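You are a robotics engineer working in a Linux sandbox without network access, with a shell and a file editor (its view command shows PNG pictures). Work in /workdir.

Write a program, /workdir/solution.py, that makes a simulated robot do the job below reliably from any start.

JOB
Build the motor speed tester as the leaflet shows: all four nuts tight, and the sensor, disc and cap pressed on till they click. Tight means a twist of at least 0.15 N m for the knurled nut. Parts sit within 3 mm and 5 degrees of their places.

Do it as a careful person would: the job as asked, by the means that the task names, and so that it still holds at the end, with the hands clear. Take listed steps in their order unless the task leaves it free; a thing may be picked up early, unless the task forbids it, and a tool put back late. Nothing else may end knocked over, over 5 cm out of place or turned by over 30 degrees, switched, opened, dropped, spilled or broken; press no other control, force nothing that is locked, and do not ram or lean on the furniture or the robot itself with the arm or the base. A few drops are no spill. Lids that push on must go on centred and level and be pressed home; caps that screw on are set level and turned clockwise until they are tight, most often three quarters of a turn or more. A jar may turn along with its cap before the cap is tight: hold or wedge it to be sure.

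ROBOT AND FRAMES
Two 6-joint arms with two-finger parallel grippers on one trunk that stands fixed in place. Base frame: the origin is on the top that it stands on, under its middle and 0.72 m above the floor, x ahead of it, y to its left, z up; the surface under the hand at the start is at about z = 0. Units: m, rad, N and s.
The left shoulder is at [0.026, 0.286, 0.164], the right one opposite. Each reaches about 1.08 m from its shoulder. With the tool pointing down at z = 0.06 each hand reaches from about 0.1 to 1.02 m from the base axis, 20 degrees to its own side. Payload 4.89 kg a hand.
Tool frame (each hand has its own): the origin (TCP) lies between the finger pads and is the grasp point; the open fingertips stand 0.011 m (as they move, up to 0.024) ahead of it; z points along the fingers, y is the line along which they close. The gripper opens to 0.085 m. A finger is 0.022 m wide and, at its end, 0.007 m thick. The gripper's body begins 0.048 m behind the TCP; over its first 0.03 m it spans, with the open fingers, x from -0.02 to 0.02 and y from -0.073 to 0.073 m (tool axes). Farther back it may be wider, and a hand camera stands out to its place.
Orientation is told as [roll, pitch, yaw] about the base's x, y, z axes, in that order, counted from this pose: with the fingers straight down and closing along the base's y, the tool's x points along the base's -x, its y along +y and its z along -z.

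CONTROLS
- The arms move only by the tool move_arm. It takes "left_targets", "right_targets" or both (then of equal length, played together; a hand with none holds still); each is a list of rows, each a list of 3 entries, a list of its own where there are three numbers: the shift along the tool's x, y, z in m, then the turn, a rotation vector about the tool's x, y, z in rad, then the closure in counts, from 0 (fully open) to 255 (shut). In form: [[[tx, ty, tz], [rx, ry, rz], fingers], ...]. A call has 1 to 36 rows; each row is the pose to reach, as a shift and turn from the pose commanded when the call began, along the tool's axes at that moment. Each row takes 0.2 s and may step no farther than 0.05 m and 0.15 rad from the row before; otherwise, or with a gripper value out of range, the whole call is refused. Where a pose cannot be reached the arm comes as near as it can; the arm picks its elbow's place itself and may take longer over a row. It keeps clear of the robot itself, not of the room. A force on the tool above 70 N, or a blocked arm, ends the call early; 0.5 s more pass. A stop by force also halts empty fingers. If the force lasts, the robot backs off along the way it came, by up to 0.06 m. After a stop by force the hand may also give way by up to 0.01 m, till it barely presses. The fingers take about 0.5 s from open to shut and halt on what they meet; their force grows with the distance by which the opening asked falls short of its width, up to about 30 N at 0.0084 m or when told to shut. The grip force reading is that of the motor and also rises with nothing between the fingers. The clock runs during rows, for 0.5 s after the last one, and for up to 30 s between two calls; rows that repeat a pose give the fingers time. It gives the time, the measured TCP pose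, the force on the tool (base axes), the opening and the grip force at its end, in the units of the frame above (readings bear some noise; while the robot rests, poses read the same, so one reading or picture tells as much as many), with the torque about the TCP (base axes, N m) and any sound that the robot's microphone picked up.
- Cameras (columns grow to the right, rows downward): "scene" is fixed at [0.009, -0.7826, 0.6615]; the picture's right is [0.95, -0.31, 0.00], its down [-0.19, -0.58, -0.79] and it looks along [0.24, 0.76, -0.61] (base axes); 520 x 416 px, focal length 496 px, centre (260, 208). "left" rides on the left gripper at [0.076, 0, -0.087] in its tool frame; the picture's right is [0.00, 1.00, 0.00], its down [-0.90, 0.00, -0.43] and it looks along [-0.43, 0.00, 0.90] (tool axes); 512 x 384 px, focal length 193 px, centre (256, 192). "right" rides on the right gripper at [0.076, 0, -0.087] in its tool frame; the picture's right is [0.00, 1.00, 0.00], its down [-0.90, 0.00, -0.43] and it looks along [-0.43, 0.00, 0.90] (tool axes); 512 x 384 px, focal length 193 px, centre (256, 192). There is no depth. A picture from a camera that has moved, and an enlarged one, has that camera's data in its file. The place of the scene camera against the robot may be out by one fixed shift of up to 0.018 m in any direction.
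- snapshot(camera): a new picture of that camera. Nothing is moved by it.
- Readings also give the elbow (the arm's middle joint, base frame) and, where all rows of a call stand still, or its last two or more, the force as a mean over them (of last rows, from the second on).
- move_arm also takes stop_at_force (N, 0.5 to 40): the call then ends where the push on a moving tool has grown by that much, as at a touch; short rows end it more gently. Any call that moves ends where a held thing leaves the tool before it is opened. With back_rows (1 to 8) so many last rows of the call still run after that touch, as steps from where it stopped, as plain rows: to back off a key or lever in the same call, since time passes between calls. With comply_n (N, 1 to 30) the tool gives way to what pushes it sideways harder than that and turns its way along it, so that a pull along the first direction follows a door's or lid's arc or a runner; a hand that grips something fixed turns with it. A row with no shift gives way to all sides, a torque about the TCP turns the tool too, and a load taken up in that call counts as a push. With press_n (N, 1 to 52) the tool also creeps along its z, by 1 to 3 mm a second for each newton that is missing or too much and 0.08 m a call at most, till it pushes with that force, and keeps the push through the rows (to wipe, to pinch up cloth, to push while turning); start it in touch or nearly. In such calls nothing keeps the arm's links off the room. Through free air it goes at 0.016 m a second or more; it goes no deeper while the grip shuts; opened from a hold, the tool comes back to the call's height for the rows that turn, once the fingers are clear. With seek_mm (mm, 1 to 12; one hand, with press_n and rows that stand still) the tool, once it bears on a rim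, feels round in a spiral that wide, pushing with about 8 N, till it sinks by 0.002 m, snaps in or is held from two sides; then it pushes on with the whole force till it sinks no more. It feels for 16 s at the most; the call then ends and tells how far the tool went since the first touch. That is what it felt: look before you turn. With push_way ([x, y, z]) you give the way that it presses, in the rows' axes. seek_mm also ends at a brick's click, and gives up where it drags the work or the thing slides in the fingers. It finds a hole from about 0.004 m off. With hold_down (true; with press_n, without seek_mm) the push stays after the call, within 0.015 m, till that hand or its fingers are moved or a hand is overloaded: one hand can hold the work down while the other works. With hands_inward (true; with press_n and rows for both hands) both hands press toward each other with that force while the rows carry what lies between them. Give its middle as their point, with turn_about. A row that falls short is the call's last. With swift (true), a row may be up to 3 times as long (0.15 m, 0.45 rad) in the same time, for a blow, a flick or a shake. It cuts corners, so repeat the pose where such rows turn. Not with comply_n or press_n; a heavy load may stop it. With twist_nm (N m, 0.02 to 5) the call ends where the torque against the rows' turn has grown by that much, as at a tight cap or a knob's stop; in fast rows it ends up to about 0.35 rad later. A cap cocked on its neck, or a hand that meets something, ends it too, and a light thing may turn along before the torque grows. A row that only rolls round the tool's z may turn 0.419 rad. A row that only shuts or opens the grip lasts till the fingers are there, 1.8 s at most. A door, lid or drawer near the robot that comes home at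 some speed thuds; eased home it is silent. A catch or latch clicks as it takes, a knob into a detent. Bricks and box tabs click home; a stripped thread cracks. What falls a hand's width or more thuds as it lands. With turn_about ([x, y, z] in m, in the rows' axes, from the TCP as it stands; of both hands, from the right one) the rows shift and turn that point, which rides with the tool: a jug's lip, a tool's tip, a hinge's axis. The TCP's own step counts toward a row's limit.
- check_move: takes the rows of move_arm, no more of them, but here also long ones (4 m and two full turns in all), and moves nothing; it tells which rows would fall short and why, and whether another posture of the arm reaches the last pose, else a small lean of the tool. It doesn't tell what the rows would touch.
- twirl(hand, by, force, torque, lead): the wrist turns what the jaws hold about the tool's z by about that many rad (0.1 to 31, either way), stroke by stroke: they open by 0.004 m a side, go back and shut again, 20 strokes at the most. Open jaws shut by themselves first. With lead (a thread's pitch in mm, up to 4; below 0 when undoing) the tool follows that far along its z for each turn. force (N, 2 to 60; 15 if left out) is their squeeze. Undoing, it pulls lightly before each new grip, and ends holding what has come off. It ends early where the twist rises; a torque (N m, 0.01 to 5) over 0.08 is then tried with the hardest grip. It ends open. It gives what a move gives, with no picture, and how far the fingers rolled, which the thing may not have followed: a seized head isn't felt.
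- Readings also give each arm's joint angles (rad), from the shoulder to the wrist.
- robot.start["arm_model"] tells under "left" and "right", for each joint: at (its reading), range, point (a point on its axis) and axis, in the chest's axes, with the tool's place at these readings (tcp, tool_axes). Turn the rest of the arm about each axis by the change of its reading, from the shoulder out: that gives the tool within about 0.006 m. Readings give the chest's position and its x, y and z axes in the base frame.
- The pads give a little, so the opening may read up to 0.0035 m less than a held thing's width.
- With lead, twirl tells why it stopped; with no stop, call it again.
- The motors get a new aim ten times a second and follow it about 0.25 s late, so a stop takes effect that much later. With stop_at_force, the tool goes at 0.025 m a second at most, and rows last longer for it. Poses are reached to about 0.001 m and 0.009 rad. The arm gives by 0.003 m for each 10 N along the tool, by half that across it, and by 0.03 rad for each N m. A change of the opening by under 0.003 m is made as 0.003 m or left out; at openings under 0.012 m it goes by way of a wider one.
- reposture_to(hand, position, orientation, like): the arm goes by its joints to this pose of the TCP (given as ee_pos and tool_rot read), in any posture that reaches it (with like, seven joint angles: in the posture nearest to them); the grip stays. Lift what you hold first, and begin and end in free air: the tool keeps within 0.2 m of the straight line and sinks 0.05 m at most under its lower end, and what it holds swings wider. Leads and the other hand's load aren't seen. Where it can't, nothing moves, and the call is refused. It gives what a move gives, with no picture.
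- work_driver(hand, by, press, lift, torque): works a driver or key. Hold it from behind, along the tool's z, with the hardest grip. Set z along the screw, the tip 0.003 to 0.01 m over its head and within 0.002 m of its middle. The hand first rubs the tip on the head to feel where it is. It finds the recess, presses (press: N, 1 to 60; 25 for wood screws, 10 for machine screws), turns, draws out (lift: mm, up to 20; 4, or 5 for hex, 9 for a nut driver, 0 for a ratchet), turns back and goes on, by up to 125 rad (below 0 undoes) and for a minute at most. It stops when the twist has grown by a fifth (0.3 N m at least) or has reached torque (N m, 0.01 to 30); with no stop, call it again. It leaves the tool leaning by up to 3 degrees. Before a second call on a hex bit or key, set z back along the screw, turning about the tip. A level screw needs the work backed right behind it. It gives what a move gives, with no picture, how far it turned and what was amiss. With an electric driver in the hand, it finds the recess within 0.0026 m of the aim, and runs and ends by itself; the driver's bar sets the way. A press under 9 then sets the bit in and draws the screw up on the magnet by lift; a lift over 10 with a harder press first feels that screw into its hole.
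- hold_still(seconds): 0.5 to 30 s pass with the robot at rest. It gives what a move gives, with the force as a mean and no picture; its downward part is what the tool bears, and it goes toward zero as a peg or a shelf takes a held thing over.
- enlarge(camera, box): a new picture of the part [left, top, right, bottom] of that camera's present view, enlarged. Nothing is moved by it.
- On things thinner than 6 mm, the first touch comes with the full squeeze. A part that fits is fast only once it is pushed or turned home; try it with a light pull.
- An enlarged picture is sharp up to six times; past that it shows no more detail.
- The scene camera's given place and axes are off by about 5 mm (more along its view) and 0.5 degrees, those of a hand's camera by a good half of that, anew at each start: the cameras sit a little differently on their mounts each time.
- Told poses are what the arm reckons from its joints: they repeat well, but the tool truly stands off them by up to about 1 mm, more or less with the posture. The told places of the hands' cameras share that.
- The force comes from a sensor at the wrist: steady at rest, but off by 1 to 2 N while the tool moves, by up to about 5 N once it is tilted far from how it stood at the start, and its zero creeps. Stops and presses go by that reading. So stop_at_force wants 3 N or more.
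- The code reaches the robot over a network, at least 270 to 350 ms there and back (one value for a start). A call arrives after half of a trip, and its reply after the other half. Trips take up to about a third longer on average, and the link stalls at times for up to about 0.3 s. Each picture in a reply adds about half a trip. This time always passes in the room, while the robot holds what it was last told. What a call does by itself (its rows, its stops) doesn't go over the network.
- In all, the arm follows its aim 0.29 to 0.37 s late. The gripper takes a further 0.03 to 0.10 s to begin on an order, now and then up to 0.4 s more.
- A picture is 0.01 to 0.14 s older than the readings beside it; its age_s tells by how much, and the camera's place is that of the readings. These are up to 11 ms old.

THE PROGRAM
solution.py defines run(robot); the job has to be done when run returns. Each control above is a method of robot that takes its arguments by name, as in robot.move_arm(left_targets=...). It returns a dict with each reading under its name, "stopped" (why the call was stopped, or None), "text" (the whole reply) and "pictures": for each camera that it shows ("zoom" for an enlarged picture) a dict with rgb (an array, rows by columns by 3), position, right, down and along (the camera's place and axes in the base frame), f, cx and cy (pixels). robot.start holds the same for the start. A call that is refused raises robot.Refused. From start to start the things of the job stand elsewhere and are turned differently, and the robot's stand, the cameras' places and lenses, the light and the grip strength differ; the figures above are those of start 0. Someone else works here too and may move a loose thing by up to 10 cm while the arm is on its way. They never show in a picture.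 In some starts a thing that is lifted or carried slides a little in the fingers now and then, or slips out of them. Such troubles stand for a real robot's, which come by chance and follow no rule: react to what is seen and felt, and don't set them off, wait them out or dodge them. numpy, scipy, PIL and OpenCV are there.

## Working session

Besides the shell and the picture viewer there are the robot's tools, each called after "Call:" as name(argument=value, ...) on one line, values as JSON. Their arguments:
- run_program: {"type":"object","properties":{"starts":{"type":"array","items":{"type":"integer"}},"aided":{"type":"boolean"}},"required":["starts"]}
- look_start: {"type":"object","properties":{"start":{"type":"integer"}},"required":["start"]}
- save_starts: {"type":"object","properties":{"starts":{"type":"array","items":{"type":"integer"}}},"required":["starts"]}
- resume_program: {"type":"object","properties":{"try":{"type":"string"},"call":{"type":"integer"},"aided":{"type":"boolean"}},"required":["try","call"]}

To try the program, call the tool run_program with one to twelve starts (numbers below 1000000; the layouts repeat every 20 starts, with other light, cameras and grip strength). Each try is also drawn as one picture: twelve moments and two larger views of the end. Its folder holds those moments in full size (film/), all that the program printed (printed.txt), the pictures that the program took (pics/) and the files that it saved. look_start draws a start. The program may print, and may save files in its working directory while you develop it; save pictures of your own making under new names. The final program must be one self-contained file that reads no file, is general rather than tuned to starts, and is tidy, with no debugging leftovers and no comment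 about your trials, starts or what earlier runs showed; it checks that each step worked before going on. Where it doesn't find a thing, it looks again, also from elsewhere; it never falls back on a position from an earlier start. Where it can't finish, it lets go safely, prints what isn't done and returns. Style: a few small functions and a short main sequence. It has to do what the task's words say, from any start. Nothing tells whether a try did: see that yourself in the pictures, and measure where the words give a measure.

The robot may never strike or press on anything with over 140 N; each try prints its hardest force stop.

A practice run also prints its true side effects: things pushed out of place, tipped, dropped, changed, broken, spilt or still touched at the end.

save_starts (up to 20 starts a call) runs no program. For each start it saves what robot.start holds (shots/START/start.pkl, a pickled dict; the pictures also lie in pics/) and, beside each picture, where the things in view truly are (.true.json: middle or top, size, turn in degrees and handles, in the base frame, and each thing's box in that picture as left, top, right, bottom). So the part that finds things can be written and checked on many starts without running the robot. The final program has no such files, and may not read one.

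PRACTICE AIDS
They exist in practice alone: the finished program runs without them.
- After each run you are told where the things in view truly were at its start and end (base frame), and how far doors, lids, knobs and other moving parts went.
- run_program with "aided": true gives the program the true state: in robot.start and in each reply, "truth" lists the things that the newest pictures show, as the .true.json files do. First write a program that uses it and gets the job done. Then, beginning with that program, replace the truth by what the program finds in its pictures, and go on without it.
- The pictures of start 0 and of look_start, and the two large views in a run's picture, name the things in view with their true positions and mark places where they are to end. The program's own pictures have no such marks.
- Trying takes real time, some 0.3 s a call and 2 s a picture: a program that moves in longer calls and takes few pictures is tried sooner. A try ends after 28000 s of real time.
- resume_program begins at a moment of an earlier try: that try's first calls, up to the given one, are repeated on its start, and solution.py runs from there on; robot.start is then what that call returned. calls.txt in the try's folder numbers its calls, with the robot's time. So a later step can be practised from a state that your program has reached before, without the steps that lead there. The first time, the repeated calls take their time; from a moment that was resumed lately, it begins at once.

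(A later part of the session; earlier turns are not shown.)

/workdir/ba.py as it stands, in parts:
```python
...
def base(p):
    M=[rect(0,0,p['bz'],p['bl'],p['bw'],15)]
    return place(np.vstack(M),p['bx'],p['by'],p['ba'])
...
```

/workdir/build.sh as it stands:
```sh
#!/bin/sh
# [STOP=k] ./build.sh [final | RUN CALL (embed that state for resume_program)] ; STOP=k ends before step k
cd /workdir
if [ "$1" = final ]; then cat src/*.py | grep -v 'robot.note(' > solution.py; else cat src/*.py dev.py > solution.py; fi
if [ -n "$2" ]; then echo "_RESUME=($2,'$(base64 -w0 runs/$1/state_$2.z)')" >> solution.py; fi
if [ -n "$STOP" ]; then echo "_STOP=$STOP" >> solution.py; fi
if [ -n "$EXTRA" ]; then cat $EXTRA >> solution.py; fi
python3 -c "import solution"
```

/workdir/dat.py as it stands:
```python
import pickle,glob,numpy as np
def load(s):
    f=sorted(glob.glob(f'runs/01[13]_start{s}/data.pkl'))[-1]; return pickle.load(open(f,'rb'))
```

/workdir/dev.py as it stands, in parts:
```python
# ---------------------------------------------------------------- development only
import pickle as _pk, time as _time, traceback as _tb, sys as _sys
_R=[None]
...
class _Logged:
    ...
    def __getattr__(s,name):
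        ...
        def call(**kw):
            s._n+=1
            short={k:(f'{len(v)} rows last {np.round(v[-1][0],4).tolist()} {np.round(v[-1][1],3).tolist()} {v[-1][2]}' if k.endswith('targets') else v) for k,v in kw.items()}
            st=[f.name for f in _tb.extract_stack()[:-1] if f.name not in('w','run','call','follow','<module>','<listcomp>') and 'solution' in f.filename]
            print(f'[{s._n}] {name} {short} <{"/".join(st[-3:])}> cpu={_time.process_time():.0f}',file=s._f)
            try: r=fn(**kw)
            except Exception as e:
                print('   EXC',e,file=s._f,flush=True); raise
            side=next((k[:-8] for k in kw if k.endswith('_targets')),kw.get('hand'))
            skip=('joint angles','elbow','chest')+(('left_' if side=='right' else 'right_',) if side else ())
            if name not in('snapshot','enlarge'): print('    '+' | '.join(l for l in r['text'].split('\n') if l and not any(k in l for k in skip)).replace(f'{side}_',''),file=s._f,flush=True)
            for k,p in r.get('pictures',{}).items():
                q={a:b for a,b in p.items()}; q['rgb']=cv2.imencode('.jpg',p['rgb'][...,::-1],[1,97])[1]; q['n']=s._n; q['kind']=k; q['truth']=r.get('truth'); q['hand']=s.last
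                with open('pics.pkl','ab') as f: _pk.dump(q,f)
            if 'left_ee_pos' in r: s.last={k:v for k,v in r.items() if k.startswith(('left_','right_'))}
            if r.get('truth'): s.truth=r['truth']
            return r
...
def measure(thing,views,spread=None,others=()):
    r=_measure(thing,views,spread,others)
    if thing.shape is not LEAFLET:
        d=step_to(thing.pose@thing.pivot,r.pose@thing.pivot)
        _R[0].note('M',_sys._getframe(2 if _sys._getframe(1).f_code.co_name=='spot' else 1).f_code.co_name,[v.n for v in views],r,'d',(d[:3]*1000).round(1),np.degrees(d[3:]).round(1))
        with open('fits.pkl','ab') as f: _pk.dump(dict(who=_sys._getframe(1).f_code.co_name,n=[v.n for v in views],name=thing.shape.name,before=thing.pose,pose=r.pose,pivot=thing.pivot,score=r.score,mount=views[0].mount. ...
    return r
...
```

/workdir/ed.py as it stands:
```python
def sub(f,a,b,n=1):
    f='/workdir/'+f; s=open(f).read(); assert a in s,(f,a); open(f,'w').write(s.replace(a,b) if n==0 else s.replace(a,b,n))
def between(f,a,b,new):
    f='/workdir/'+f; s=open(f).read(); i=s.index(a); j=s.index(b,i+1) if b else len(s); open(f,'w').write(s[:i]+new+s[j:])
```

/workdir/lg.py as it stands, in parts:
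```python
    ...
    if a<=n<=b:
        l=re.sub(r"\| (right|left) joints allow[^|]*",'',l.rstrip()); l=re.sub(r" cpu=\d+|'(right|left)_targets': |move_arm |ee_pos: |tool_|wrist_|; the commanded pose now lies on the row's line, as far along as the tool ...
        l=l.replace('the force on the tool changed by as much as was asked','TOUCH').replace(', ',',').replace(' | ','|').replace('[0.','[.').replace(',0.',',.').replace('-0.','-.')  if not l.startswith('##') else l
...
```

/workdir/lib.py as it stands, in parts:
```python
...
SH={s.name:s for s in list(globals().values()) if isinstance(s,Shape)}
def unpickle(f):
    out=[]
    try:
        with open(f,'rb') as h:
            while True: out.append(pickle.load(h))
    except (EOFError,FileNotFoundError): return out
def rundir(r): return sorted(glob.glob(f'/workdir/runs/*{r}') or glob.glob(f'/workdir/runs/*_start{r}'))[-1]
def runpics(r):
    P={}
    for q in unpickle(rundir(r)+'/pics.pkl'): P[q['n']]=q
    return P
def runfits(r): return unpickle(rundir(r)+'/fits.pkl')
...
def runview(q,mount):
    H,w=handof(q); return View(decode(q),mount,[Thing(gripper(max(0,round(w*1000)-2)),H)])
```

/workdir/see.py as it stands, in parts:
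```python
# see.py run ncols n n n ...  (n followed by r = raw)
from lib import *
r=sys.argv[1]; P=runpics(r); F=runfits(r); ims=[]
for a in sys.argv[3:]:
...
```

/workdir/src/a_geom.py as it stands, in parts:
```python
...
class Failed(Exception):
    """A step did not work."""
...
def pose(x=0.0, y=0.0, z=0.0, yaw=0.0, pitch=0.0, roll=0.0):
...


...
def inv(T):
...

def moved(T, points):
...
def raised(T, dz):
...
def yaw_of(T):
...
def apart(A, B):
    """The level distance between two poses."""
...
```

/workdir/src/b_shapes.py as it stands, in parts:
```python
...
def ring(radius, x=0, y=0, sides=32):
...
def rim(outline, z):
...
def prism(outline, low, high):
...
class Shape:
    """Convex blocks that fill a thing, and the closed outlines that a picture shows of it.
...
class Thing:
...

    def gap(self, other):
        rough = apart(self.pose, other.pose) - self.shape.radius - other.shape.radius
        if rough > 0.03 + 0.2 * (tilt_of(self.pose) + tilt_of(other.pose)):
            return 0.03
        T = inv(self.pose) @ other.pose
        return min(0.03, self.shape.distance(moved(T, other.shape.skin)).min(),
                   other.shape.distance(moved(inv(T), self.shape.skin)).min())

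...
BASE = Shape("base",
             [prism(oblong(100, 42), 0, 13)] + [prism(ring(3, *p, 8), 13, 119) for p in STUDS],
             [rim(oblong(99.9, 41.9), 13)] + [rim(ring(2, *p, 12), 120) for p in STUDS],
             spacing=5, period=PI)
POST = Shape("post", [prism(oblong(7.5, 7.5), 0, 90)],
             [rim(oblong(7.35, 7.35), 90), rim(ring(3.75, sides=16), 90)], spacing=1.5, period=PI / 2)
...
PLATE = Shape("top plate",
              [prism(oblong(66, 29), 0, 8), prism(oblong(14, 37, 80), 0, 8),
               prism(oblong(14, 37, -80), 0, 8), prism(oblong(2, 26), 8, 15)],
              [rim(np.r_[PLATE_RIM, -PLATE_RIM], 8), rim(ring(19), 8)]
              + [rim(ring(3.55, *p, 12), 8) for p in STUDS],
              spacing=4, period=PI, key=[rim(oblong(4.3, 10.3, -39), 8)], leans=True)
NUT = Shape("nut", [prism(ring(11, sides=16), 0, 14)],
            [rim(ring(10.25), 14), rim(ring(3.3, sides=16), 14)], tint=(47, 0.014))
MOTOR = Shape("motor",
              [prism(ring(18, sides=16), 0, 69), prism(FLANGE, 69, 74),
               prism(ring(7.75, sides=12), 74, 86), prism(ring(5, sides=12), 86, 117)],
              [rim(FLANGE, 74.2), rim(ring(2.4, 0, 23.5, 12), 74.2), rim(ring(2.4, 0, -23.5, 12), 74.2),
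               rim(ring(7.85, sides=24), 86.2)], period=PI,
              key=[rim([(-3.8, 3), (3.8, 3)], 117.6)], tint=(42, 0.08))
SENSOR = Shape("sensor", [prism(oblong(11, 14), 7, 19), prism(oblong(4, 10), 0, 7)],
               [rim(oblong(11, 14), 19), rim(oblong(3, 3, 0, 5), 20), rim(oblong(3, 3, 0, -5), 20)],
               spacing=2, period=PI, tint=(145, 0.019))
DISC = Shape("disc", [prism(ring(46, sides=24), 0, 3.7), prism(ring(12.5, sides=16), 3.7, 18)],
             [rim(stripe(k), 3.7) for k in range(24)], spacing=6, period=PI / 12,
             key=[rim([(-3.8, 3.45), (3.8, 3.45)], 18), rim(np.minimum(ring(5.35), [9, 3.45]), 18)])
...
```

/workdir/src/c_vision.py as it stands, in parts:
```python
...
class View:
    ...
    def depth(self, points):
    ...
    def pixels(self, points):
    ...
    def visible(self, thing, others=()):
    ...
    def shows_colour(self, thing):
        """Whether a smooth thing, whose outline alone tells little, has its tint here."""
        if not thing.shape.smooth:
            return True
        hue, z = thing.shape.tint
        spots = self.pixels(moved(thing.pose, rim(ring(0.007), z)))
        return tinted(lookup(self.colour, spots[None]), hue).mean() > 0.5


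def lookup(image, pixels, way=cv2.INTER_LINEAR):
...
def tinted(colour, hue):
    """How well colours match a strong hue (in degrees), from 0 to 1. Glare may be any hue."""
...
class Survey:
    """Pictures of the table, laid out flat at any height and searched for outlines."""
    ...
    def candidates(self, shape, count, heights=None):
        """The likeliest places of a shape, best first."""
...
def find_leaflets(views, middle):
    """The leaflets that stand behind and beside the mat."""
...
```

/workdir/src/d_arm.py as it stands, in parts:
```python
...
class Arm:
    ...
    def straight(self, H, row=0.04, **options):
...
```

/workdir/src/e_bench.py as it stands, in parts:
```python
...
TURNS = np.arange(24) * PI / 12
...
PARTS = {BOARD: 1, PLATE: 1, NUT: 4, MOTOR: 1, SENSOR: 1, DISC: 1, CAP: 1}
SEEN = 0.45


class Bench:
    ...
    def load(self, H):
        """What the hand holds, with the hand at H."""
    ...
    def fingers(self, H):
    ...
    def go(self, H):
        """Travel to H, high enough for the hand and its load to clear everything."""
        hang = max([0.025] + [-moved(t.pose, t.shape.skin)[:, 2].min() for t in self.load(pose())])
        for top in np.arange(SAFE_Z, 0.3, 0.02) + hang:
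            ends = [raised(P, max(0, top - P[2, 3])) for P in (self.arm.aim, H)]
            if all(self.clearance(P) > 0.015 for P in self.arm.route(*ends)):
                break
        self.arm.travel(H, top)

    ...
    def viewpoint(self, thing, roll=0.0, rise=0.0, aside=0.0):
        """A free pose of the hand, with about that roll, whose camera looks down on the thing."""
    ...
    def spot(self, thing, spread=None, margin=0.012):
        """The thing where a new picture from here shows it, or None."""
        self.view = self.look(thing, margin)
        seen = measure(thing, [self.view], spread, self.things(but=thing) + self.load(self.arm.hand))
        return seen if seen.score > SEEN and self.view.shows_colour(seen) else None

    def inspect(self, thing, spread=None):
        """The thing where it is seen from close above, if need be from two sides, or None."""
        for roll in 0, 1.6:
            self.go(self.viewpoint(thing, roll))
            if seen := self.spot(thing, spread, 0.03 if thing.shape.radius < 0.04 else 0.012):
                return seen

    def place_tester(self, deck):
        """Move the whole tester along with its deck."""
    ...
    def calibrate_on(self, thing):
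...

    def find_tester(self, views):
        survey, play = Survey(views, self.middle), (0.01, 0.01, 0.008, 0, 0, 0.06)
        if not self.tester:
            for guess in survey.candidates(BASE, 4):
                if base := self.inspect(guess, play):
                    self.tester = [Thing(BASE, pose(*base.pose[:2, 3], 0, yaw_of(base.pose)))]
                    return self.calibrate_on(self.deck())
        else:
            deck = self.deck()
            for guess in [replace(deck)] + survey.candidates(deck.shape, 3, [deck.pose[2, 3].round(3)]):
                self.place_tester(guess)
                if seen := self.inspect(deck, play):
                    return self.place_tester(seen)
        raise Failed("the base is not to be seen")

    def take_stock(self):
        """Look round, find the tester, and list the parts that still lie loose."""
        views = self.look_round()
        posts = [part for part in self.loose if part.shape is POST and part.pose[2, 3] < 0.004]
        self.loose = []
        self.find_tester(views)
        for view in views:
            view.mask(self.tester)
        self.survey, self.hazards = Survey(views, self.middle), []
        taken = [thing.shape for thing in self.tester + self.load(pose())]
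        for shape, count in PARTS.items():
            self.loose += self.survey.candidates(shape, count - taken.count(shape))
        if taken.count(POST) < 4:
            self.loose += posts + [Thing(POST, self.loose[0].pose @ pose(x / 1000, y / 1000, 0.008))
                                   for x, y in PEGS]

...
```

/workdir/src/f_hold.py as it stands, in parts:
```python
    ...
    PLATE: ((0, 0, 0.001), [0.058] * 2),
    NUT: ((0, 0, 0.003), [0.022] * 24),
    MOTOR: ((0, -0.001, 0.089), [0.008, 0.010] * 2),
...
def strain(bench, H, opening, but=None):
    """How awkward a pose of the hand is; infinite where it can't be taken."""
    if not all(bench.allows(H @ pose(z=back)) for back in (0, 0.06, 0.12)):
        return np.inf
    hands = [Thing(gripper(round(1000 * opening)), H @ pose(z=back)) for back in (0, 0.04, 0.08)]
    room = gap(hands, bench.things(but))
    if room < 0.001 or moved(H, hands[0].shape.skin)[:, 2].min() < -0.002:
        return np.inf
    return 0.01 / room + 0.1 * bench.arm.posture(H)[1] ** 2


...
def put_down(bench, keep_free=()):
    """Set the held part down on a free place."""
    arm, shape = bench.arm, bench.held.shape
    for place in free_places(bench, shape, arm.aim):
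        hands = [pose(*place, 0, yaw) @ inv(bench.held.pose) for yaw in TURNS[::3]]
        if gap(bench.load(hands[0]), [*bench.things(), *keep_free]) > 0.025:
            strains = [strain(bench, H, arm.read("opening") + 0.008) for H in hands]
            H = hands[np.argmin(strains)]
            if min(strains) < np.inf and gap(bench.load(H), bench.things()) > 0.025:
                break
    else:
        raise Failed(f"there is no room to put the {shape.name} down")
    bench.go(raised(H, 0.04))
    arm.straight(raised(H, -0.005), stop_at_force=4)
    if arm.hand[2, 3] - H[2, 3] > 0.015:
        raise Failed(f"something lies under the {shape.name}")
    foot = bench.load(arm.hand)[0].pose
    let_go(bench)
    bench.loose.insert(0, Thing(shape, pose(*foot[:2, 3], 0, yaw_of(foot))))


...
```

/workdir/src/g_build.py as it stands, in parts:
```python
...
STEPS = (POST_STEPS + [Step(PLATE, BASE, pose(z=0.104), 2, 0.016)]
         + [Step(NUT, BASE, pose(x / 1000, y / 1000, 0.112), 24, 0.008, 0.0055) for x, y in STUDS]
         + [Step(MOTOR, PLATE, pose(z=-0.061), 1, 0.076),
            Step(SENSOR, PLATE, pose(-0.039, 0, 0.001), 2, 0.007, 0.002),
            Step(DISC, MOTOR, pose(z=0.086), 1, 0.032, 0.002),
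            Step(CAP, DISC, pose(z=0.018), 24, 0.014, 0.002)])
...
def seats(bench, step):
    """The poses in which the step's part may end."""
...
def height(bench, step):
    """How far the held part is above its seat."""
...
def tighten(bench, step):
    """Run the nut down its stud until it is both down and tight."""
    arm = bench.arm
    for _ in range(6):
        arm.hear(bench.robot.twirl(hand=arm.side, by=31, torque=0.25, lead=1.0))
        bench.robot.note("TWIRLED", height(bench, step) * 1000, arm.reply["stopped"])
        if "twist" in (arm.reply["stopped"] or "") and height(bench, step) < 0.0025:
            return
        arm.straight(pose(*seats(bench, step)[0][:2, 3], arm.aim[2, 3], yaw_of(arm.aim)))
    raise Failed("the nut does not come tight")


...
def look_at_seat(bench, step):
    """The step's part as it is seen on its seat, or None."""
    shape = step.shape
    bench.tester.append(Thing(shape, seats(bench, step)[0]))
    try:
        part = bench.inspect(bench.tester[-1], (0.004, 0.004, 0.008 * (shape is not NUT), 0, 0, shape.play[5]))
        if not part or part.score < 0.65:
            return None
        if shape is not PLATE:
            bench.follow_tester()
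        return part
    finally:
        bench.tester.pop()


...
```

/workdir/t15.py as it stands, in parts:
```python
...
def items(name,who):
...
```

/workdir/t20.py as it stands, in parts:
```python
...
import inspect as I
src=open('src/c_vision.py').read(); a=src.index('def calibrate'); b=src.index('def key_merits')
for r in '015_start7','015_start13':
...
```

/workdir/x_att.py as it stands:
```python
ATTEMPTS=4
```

```bash
cd /workdir && cat > t32.py <<'E'
from lib import *
import collections
res=collections.defaultdict(list)
for r in ['018_start33','018_start27','018_start31','018_start32','021_start61','021_start72']:
    P=runpics(r); F=runfits(r)
    steps=[(int(l.split('after call')[1].split()[0]),int(l.split()[2])) for l in open(rundir(r)+'/log.txt') if l.startswith('## STEP')]
    for f in F:
        n=f['n'][0]
        if f['name'] not in('base','top plate') or not steps or n<steps[0][0] or f['score']<.8 or f['pose'][2,3]>.11 or (f['name']=='top plate' and f['pose'][2,3]<.1): continue
        v=runview(P[n],f['mount']); oth=[Thing(SH[o],p) for o,p in f['others'] if o in SH]
        deck=Thing(SH[f['name']],f['pose']); B=deck.pose@pose(z=-deck.pose[2,3])
        todo=[s for s in STEPS if (s.shape in(POST,PLATE) if f['name']=='base' else s.shape in (NUT,MOTOR,SENSOR))]
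        for s in todo:
            seat=(B if s.host is BASE else deck.pose)@s.seat
            occ=[o for o in oth if o.shape is s.shape and apart(o.pose,seat)<.02 and abs(o.pose[2,3]-seat[2,3])<.06]
            if any(abs(o.pose[2,3]-seat[2,3])>.01 for o in occ): continue
            t=Thing(s.shape,seat); others=[o for o in oth if o not in occ]+[deck]
            if v.visible(t,others).mean()<.5: continue
            m=measure(t,[v],(0.004, 0.004, 0.008 * (s.shape is not NUT), 0, 0, s.shape.play[5]),others)
            c=tinted(lookup(v.colour,v.pixels(moved(m.pose, rim(ring(0.007), .014)))[None]),47).mean() if s.shape is NUT else 0
            res[s.shape.name,bool(occ)].append((m.score,c,r[-2:],n))
for k,v in sorted(res.items()):
    a=np.array([x[0] for x in v]); c=np.array([x[1] for x in v])
    print(k,len(a),np.percentile(a,[0,5,50,95,100]).round(2),np.percentile(c,[0,5,50,95,100]).round(2),[(round(x[0],2),x[2],x[3]) for x in sorted(v,reverse=not k[1])[:3]])
E
time python3 t32.py
```

```text
('motor', False) 49 [0.   0.02 0.21 0.38 0.43] [0. 0. 0. 0. 0.] [(np.float64(0.43), '61', 241), (np.float64(0.38), '72', 257), (np.float64(0.38), '33', 155)]
('motor', True) 10 [0.72 0.76 0.92 0.98 0.98] [0. 0. 0. 0. 0.] [(np.float64(0.72), '27', 338), (np.float64(0.8), '33', 287), (np.float64(0.89), '33', 295)]
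('nut', False) 121 [0.08 0.13 0.27 0.73 0.94] [0.01 0.05 0.3  0.91 1.  ] [(np.float64(0.94), '61', 270), (np.float64(0.94), '61', 227), (np.float64(0.9), '72', 336)]
('nut', True) 135 [0.56 0.62 0.88 1.   1.  ] [0.24 0.91 1.   1.   1.  ] [(np.float64(0.56), '31', 205), (np.float64(0.56), '33', 330), (np.float64(0.58), '31', 155)]
('post', False) 109 [0.15 0.19 0.33 0.57 0.86] [0. 0. 0. 0. 0.] [(np.float64(0.86), '33', 67), (np.float64(0.66), '72', 62), (np.float64(0.65), '61', 111)]
('post', True) 88 [0.52 0.87 0.98 1.   1.  ] [0. 0. 0. 0. 0.] [(np.float64(0.52), '27', 124), (np.float64(0.85), '31', 109), (np.float64(0.85), '72', 148)]
('sensor', False) 58 [0.07 0.16 0.26 0.31 0.35] [0. 0. 0. 0. 0.] [(np.float64(0.35), '33', 143), (np.float64(0.32), '61', 241), (np.float64(0.31), '33', 267)]
('sensor', True) 6 [0.86 0.88 0.99 1.   1.  ] [0. 0. 0. 0. 0.] [(np.float64(0.86), '27', 338), (np.float64(0.91), '33', 308), (np.float64(0.97), '31', 284)]
('top plate', False) 56 [0.13 0.18 0.26 0.41 0.43] [0. 0. 0. 0. 0.] [(np.float64(0.43), '61', 163), (np.float64(0.42), '72', 132), (np.float64(0.41), '32', 54)]
real	0m37.986s
user	0m37.548s
sys	0m1.053s
```

```bash
cd /workdir && cat >> t32.py <<'E'
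print([(round(x[0],2),round(x[1],2),x[2],x[3]) for x in sorted(res['nut',False],reverse=True)[:20]])
print([(round(x[0],2),round(x[1],2),x[2],x[3]) for x in sorted(res['nut',True],key=lambda x:x[1])[:10]])
print([(round(x[0],2),x[2],x[3]) for x in sorted(res['post',False],reverse=True)[:12]])
print([(round(x[0],2),x[2],x[3]) for x in sorted(res['post',True])[:6]])
E
python3 t32.py | tail -4 | sed 's/np.float[0-9]*//g'; python3 see.py 018_start33 2 67 330; cp pics/g.png pics/g1.png;  python3 see.py 021_start72 2 62 102; cp pics/g.png pics/g2.png; python3 -c "
import cv2,numpy as np
a,b=cv2.imread('pics/g1.png'),cv2.imread('pics/g2.png'); w=max(a.shape[1],b.shape[1]); cv2.imwrite('pics/g.png',np.vstack([np.pad(x,((0,0),(0,w-x.shape[1]),(0,0))) for x in(a,b)]))"
```

```text
[((0.94), (0.92), '61', 270), ((0.94), (0.84), '61', 227), ((0.9), (1.0), '72', 336), ((0.9), (0.91), '61', 317), ((0.88), (1.0), '72', 367), ((0.83), (1.0), '72', 424), ((0.73), (1.0), '72', 210), ((0.71), (1.0), '72', 241), ((0.52), (0.29), '33', 131), ((0.44), (0.06), '72', 182), ((0.42), (0.36), '31', 131), ((0.42), (0.31), '32', 156), ((0.42), (0.3), '32', 197), ((0.42), (0.29), '33', 130), ((0.42), (0.08), '61', 199), ((0.42), (0.01), '61', 288), ((0.4), (0.28), '61', 270), ((0.38), (0.26), '61', 317), ((0.35), (0.34), '32', 157), ((0.35), (0.33), '33', 230)]
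[((1.0), (0.24), '31', 314), ((0.98), (0.4), '31', 271), ((1.0), (0.41), '31', 243), ((0.9), (0.62), '27', 195), ((1.0), (0.66), '33', 287), ((0.83), (0.66), '33', 287), ((0.93), (0.71), '31', 306), ((0.65), (1.0), '33', 155), ((0.65), (1.0), '33', 180), ((0.92), (1.0), '33', 180)]
[((0.86), '33', 67), ((0.66), '72', 62), ((0.65), '61', 111), ((0.63), '61', 99), ((0.6), '32', 66), ((0.57), '31', 45), ((0.56), '27', 91), ((0.54), '33', 47), ((0.52), '72', 90), ((0.52), '33', 80), ((0.51), '32', 95), ((0.51), '32', 88)]
[((0.52), '27', 124), ((0.85), '31', 109), ((0.85), '72', 148), ((0.86), '33', 122), ((0.86), '31', 109), ((0.88), '31', 122)]
```

View /workdir/pics/g.png

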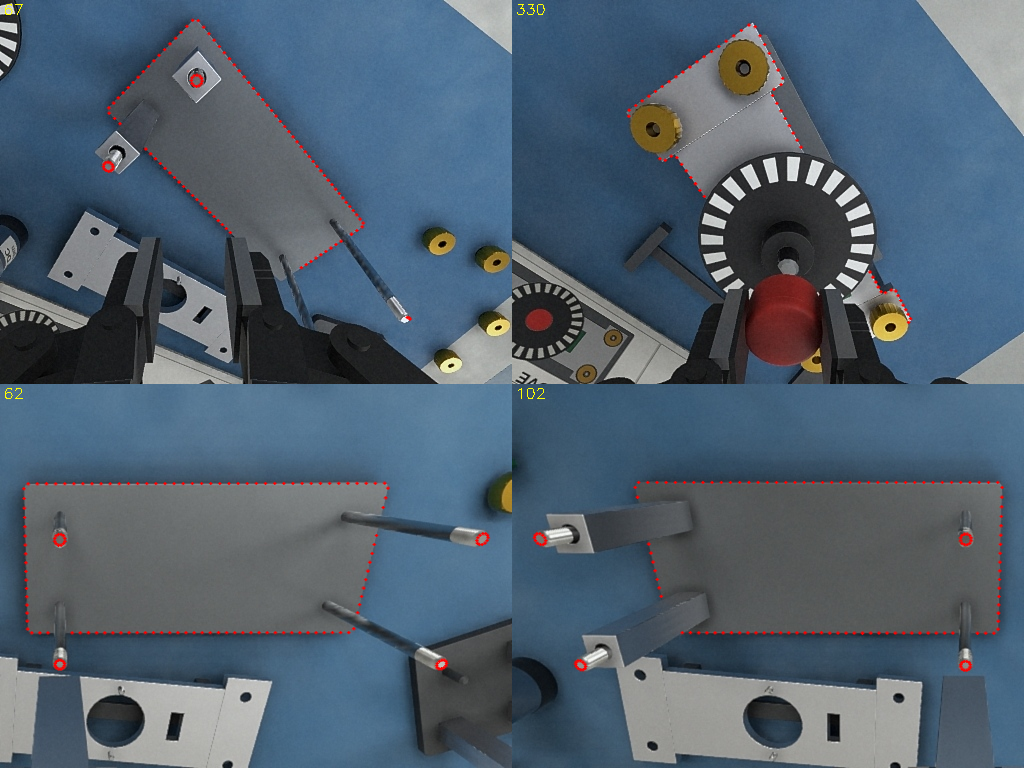

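```bash
cd /workdir && cat > t33.py <<'E'
from lib import *
for r in ['018_start33','018_start27','018_start31','018_start32','021_start61','021_start72']:
    P=runpics(r); F=runfits(r); out=[]
    for f in F:
        n=f['n'][0]
        if f['name']=='nut' and .1<f['before'][2,3]<.12:
            v=runview(P[n],f['mount']); oth=[Thing(SH[o],p) for o,p in f['others'] if o in SH]
            row=[]
            for rad in 10.25,10.45,10.6:
                S=Shape("nut", [prism(ring(11, sides=16), 0, 14)],[rim(ring(rad), 14), rim(ring(3.3, sides=16), 14)], tint=(47, 0.014))
                row.append(measure(Thing(S,f['before']),[v],(0.004,0.004,0,0,0,0),oth).score)
            c=tinted(lookup(v.colour,v.pixels(moved(f['pose'], rim(ring(0.007), .014)))[None]),47).mean()
            out.append(row+[c,v.focal/v.depth(f['pose'][:3,3])/1000])
    print(r,np.array(out).T.round(2),sep='\n')
E
python3 t33.py
```

```text
018_start33
[[0.9  0.85 0.85 0.77]
 [0.79 0.67 0.67 0.6 ]
 [0.58 0.69 0.69 0.79]
 [1.   1.   1.   1.  ]
 [7.59 7.62 7.67 7.62]]
018_start27
[[0.73 0.83 0.83 0.75]
 [0.69 0.77 0.62 0.65]
 [0.73 0.77 0.69 0.69]
 [1.   1.   1.   1.  ]
 [7.67 7.57 7.57 7.73]]
018_start31
[[0.9  0.92 0.88 0.96]
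 [0.71 0.75 0.75 0.73]
 [0.67 0.71 0.62 0.71]
 [1.   1.   1.   1.  ]
 [7.6  7.7  7.62 7.66]]
018_start32
[]
021_start61
[[0.6  0.56 0.56]
 [0.67 0.58 0.54]
 [0.77 0.83 0.81]
 [1.   1.   1.  ]
 [4.33 4.29 4.31]]
021_start72
[[0.67 0.67 0.92 0.56 0.77 0.96 0.65 0.75 0.58 0.73 0.96 0.58 0.69]
 [0.73 0.79 0.88 0.75 0.83 0.83 0.75 0.71 0.73 0.71 0.88 0.62 0.77]
 [0.85 0.88 0.65 0.67 0.77 0.6  0.81 0.75 0.83 0.77 0.71 0.81 0.83]
 [1.   1.   1.   1.   1.   1.   1.   1.   1.   1.   1.   1.   1.  ]
 [4.25 4.3  6.48 4.29 4.29 6.46 4.3  4.3  4.28 4.3  6.46 4.29 4.29]]
```

```bash
cd /workdir && python3 -c "
from lib import *
import collections
Q=unpickle('runs/021_start72/pics.pkl'); print(len(Q),collections.Counter(q['kind'] for q in Q))"; ls -la --time-style=full-iso runs/021_start72 runs/021_start61 | cut -c24-; ls runs/021_start72/pics | wc -l; tail -3 runs/021_start72/calls.txt; grep -o 'cpu=[0-9]*' runs/021_start72/log.txt | tail -1
```

```text
138 Counter({'zoom': 98, 'left': 40})


nt    4096 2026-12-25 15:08:22.866787549 +0000 .
nt    4096 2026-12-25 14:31:25.022706489 +0000 ..
nt    6835 1970-01-01 00:00:00.000000000 +0000 calls.txt
nt    4096 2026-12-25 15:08:22.830787548 +0000 film
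nt 1308266 1970-01-01 00:00:00.000000000 +0000 film.png
nt  207115 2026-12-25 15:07:13.566785016 +0000 fits.pkl
nt  113679 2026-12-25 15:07:27.508361313 +0000 log.txt
nt   12288 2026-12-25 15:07:13.484764879 +0000 pics
nt 8097343 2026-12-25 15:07:13.494785013 +0000 pics.pkl
nt     229 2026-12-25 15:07:27.508361313 +0000 printed.txt
nt   67062 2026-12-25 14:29:23.655535401 +0000 solution.py
nt   10633 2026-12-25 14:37:21.560890786 +0000 state_121.z
nt   10652 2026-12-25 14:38:30.311732408 +0000 state_141.z
nt   10657 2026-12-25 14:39:40.878724612 +0000 state_167.z
nt   10679 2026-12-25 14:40:34.070668002 +0000 state_187.z
nt   10424 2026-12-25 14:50:02.450747330 +0000 state_227.z
nt   10429 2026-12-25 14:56:26.366761361 +0000 state_274.z
nt   10213 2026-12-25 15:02:50.394775397 +0000 state_317.z
nt   10568 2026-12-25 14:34:12.608209548 +0000 state_77.z
nt   10612 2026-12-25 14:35:50.739063549 +0000 state_99.z



nt    4096 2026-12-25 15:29:25.610833701 +0000 .
nt    4096 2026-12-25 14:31:25.022706489 +0000 ..
nt    9101 1970-01-01 00:00:00.000000000 +0000 calls.txt
nt    4096 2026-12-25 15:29:25.574833700 +0000 film
nt 1327001 1970-01-01 00:00:00.000000000 +0000 film.png
nt  291512 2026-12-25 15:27:48.326830146 +0000 fits.pkl
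nt  146318 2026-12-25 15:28:12.626831034 +0000 log.txt
nt   12288 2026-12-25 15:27:48.262223361 +0000 pics
nt 9004932 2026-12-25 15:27:48.266830143 +0000 pics.pkl
nt     315 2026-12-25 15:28:12.626831034 +0000 printed.txt
nt   67062 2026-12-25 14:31:25.028095037 +0000 solution.py
nt   10385 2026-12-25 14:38:07.612371421 +0000 state_110.z
nt   10376 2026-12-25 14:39:26.604473203 +0000 state_136.z
nt   10391 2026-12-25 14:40:18.832871490 +0000 state_156.z
nt   10223 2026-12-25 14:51:39.970750894 +0000 state_210.z
nt   10107 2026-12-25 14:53:36.746755162 +0000 state_241.z
nt   10148 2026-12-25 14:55:27.954759227 +0000 state_257.z
nt   10187 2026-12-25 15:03:10.839555092 +0000 state_282.z
nt    9630 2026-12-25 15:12:27.966796507 +0000 state_336.z
nt    9929 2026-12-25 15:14:28.347891279 +0000 state_367.z
nt   10390 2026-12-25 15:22:28.743930275 +0000 state_424.z
nt   10277 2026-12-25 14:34:21.238712929 +0000 state_50.z
nt   10326 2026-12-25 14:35:38.154715740 +0000 state_70.z
nt   10360 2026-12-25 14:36:49.540334105 +0000 state_90.z
282
439 1505.9 s move_arm
440 1506.2 s enlarge
441 1509.3 s move_arm
cpu=105
```

```bash
cd /workdir && for d in runs/017* runs/018* runs/019* runs/020* runs/021*; do echo $d $(stat -c %y $d/solution.py | cut -c12-19) $(stat -c %y $d/log.txt | cut -c12-19) $(tail -1 $d/calls.txt); done; ls -l --time-style=+%T runs/018_start33/state* runs/018_start27/state*| awk '{print $6,$7}' | sort -k2.1,2.17 -k1,1; cat /sys/fs/cgroup/cpu.max; uptime
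```

```text
runs/017_start13 12:01:06 12:07:50 132 260.8 s enlarge
runs/017_start31 12:01:05 12:07:24 127 244.7 s enlarge
runs/017_start7 12:01:05 12:07:17 130 233.1 s enlarge
runs/018_start25 12:23:43 12:33:25 136 295.4 s enlarge
runs/018_start27 12:24:20 13:14:30 390 1420.5 s enlarge
runs/018_start31 12:23:42 13:06:50 315 1218.4 s enlarge
runs/018_start32 12:25:03 12:38:02 202 418.0 s enlarge
runs/018_start33 12:23:42 13:08:37 339 1268.8 s enlarge
runs/019_start21 13:31:29 13:39:47 168 404.3 s move_arm
runs/019_start26 13:31:29 14:16:03 811 1930.7 s move_arm
runs/019_start30 13:31:29 13:41:33 204 476.5 s move_arm
runs/020_start21 14:22:01 14:27:07 81 185.7 s enlarge
runs/020_start30 14:22:01 14:26:22 73 161.9 s enlarge
runs/021_start61 14:29:23 15:07:27 337 991.8 s move_arm
runs/021_start72 14:31:25 15:28:12 441 1509.3 s move_arm
12:26:04 runs/018_start27/state_26.z
12:27:44 runs/018_start27/state_48.z
12:29:09 runs/018_start27/state_70.z
12:30:44 runs/018_start27/state_92.z
12:31:48 runs/018_start27/state_112.z
12:32:54 runs/018_start27/state_133.z
12:42:07 runs/018_start27/state_158.z
12:48:22 runs/018_start27/state_183.z
12:54:59 runs/018_start27/state_208.z
13:01:46 runs/018_start27/state_233.z
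13:07:30 runs/018_start27/state_276.z
13:10:34 runs/018_start27/state_305.z
13:11:25 runs/018_start27/state_326.z
13:12:33 runs/018_start27/state_348.z
13:13:32 runs/018_start27/state_369.z
12:25:39 runs/018_start33/state_26.z
12:27:23 runs/018_start33/state_48.z
12:28:33 runs/018_start33/state_68.z
12:29:52 runs/018_start33/state_88.z
12:31:32 runs/018_start33/state_110.z
12:32:42 runs/018_start33/state_131.z
12:42:18 runs/018_start33/state_156.z
12:49:34 runs/018_start33/state_181.z
12:56:02 runs/018_start33/state_206.z
12:57:13 runs/018_start33/state_230.z
13:04:35 runs/018_start33/state_255.z
13:05:33 runs/018_start33/state_275.z
13:06:26 runs/018_start33/state_296.z
13:07:34 runs/018_start33/state_318.z
 15:34:01 up  6:09,  0 users,  load average: 0.25, 0.21, 0.09cat: /sys/fs/cgroup/cpu.max: No such file or directory
```

```bash
cd /workdir && free -g | head -2 && cat ed.py && python3 - <<'E'
from ed import *
sub('src/c_vision.py','''        """Whether a smooth thing, whose outline alone tells little, has its tint here."""
        if not thing.shape.smooth:
            return True
        hue''','''        """Whether a round thing has its tint here."""
        hue''')
sub('src/e_bench.py','''        return seen if seen.score > SEEN and self.view.shows_colour(seen) else None
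''','''        if seen.score > SEEN and (not seen.shape.smooth or self.view.shows_colour(seen)):
            return seen
''')
sub('src/e_bench.py','''        for roll in 0, 1.6:
            self.go(self.viewpoint(thing, roll))''','''        for roll, aside in (0, 0), (1.6, 0.04):
            self.go(self.viewpoint(thing, roll, aside=aside))''')
sub('src/g_build.py','''        if not part or part.score < 0.65:
''','''        if not part or part.score < 0.65 and not (shape is NUT and bench.view.shows_colour(part)):
''')
sub('src/f_hold.py','NUT: ((0, 0, 0.003)','NUT: ((0, 0, 0.004)')
sub('src/g_build.py','''        arm.straight(pose(*seats(bench, step)[0][:2, 3], arm.aim[2, 3], yaw_of(arm.aim)))
''','''        z = arm.aim[2, 3] + max(0, 0.001 - height(bench, step))
        arm.straight(pose(*seats(bench, step)[0][:2, 3], z, yaw_of(arm.aim)))
''')
sub('src/f_hold.py','''        hands = [pose(*place, 0, yaw) @ inv(bench.held.pose) for yaw in TURNS[::3]]
''','''        hands = [pose(*place, 0, yaw) @ inv(bench.held.pose) for yaw in TURNS[::3]]
        hands = [raised(H, max(0, -bench.fingers(H).lowest())) for H in hands]
''')
sub('src/f_hold.py','''moved(H, hands[0].shape.skin)[:, 2].min() < -0.002''','''hands[0].lowest() < -0.002''')
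sub('src/e_bench.py','''[-moved(t.pose, t.shape.skin)[:, 2].min() for t in self.load(pose())]''','''[-part.lowest() for part in self.load(pose())]''')
sub('src/b_shapes.py','''    def gap(self, other):''','''    def lowest(self):
        return moved(self.pose, self.shape.skin)[:, 2].min()

    def gap(self, other):''')
between('src/e_bench.py','    def find_tester','    def take_stock','''    def find_base(self, views):
        for guess in Survey(views, self.middle).candidates(BASE, 4):
            if base := self.inspect(guess, DECK_PLAY):
                self.tester = [Thing(BASE, pose(*base.pose[:2, 3], 0, yaw_of(base.pose)))]
                return self.calibrate_on(self.deck())
        raise Failed("the base is not to be seen")

    def find_tester(self, views):
        """Look for the tester where it stood and then elsewhere. A part lying on it may hide it."""
        deck, before = self.deck(), replace(self.deck())
        for guess in [before] + Survey(views, self.middle).candidates(deck.shape, 2, [deck.pose[2, 3].round(3)]):
            self.place_tester(guess)
            if seen := self.inspect(deck, DECK_PLAY):
                return self.place_tester(seen)
        self.place_tester(before)

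''')
sub('src/e_bench.py','''        self.find_tester(views)
''','''        (self.find_tester if self.tester else self.find_base)(views)
''')
sub('src/e_bench.py','SEEN = 0.45\n','SEEN = 0.45\nDECK_PLAY = 0.01, 0.01, 0.008, 0, 0, 0.06\n')
E
sed -n '/def find_base/,/def guesses/p' src/e_bench.py
```

```text
               total        used        free      shared  buff/cache   available
Mem:               3           0           3           0           0           3
def sub(f,a,b,n=1):
    f='/workdir/'+f; s=open(f).read(); assert a in s,(f,a); open(f,'w').write(s.replace(a,b) if n==0 else s.replace(a,b,n))
def between(f,a,b,new):
    f='/workdir/'+f; s=open(f).read(); i=s.index(a); j=s.index(b,i+1) if b else len(s); open(f,'w').write(s[:i]+new+s[j:])
    def find_base(self, views):
        for guess in Survey(views, self.middle).candidates(BASE, 4):
            if base := self.inspect(guess, DECK_PLAY):
                self.tester = [Thing(BASE, pose(*base.pose[:2, 3], 0, yaw_of(base.pose)))]
                return self.calibrate_on(self.deck())
        raise Failed("the base is not to be seen")

    def find_tester(self, views):
        """Look for the tester where it stood and then elsewhere. A part lying on it may hide it."""
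        deck, before = self.deck(), replace(self.deck())
        for guess in [before] + Survey(views, self.middle).candidates(deck.shape, 2, [deck.pose[2, 3].round(3)]):
            self.place_tester(guess)
            if seen := self.inspect(deck, DECK_PLAY):
                return self.place_tester(seen)
        self.place_tester(before)

    def take_stock(self):
        """Look round, find the tester, and list the parts that still lie loose."""
        views = self.look_round()
        posts = [part for part in self.loose if part.shape is POST and part.pose[2, 3] < 0.004]
        self.loose = []
        (self.find_tester if self.tester else self.find_base)(views)
        for view in views:
            view.mask(self.tester)
        self.survey, self.hazards = Survey(views, self.middle), []
        taken = [thing.shape for thing in self.tester + self.load(pose())]
        for shape, count in PARTS.items():
            self.loose += self.survey.candidates(shape, count - taken.count(shape))
        if taken.count(POST) < 4:
            self.loose += posts + [Thing(POST, self.loose[0].pose @ pose(x / 1000, y / 1000, 0.008))
                                   for x, y in PEGS]

    def guesses(self, shape):
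```

```bash
cd /workdir && python3 - <<'E'
from ed import *
between('src/e_bench.py','    def find_tester','    def take_stock','''    def find_tester(self, views):
        """Look for the tester where it stood and then nearby. A part lying on it may hide it."""
        deck, before = self.deck(), replace(self.deck())
        guesses = Survey(views, self.middle).candidates(deck.shape, 2, [deck.pose[2, 3].round(3)])
        for guess in [before] + [guess for guess in guesses if apart(guess.pose, deck.pose) < 0.15]:
            self.place_tester(guess)
            seen = self.inspect(deck, DECK_PLAY)
            if seen and (guess is before or seen.score > SURE):
                return self.place_tester(seen)
        self.place_tester(before)

''')
sub('src/e_bench.py','SEEN = 0.45\n','SEEN, SURE = 0.45, 0.65  # shares of an outline that a picture has to show\n')
sub('src/g_build.py','part.score < 0.65','part.score < SURE')
sub('dev.py',"cpu={_time.process_time():.0f}'","cpu={_time.process_time():.0f} rss={_res.getrusage(0).ru_maxrss//1024}'")
sub('dev.py',"import pickle as _pk,","import resource as _res, pickle as _pk,")
sub('lg.py',r" cpu=\d+|",r" cpu=\d+( rss=\d+)?|")
E
cat > t34.py <<'E'
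import resource
from lib import *
print(resource.getrusage(0).ru_maxrss//1024)
P=runpics('021_start72'); V=[runview(P[n],np.zeros(6)) for n in sorted(P)[:4]]
print(resource.getrusage(0).ru_maxrss//1024)
S=Survey(V,.5)
for s,c in PARTS.items(): S.candidates(s,c)
S2=Survey(V,.5); b=S2.candidates(BASE,4)
print(resource.getrusage(0).ru_maxrss//1024)
measure(Thing(DISC,pose(.3,.5)),V[:1]); measure(Thing(PLATE,pose(.3,.5)),V[:1]); find_leaflets(V,.5)
print(resource.getrusage(0).ru_maxrss//1024)
E
python3 t34.py; free -m
```

```text
81
133
192
232
               total        used        free      shared  buff/cache   available
Mem:            3984         356        3521          13         332        3627
Swap:              0           0           0
```

```bash
cd /workdir
EXTRA=x_att.py ./build.sh
```

```text
(no output)
```

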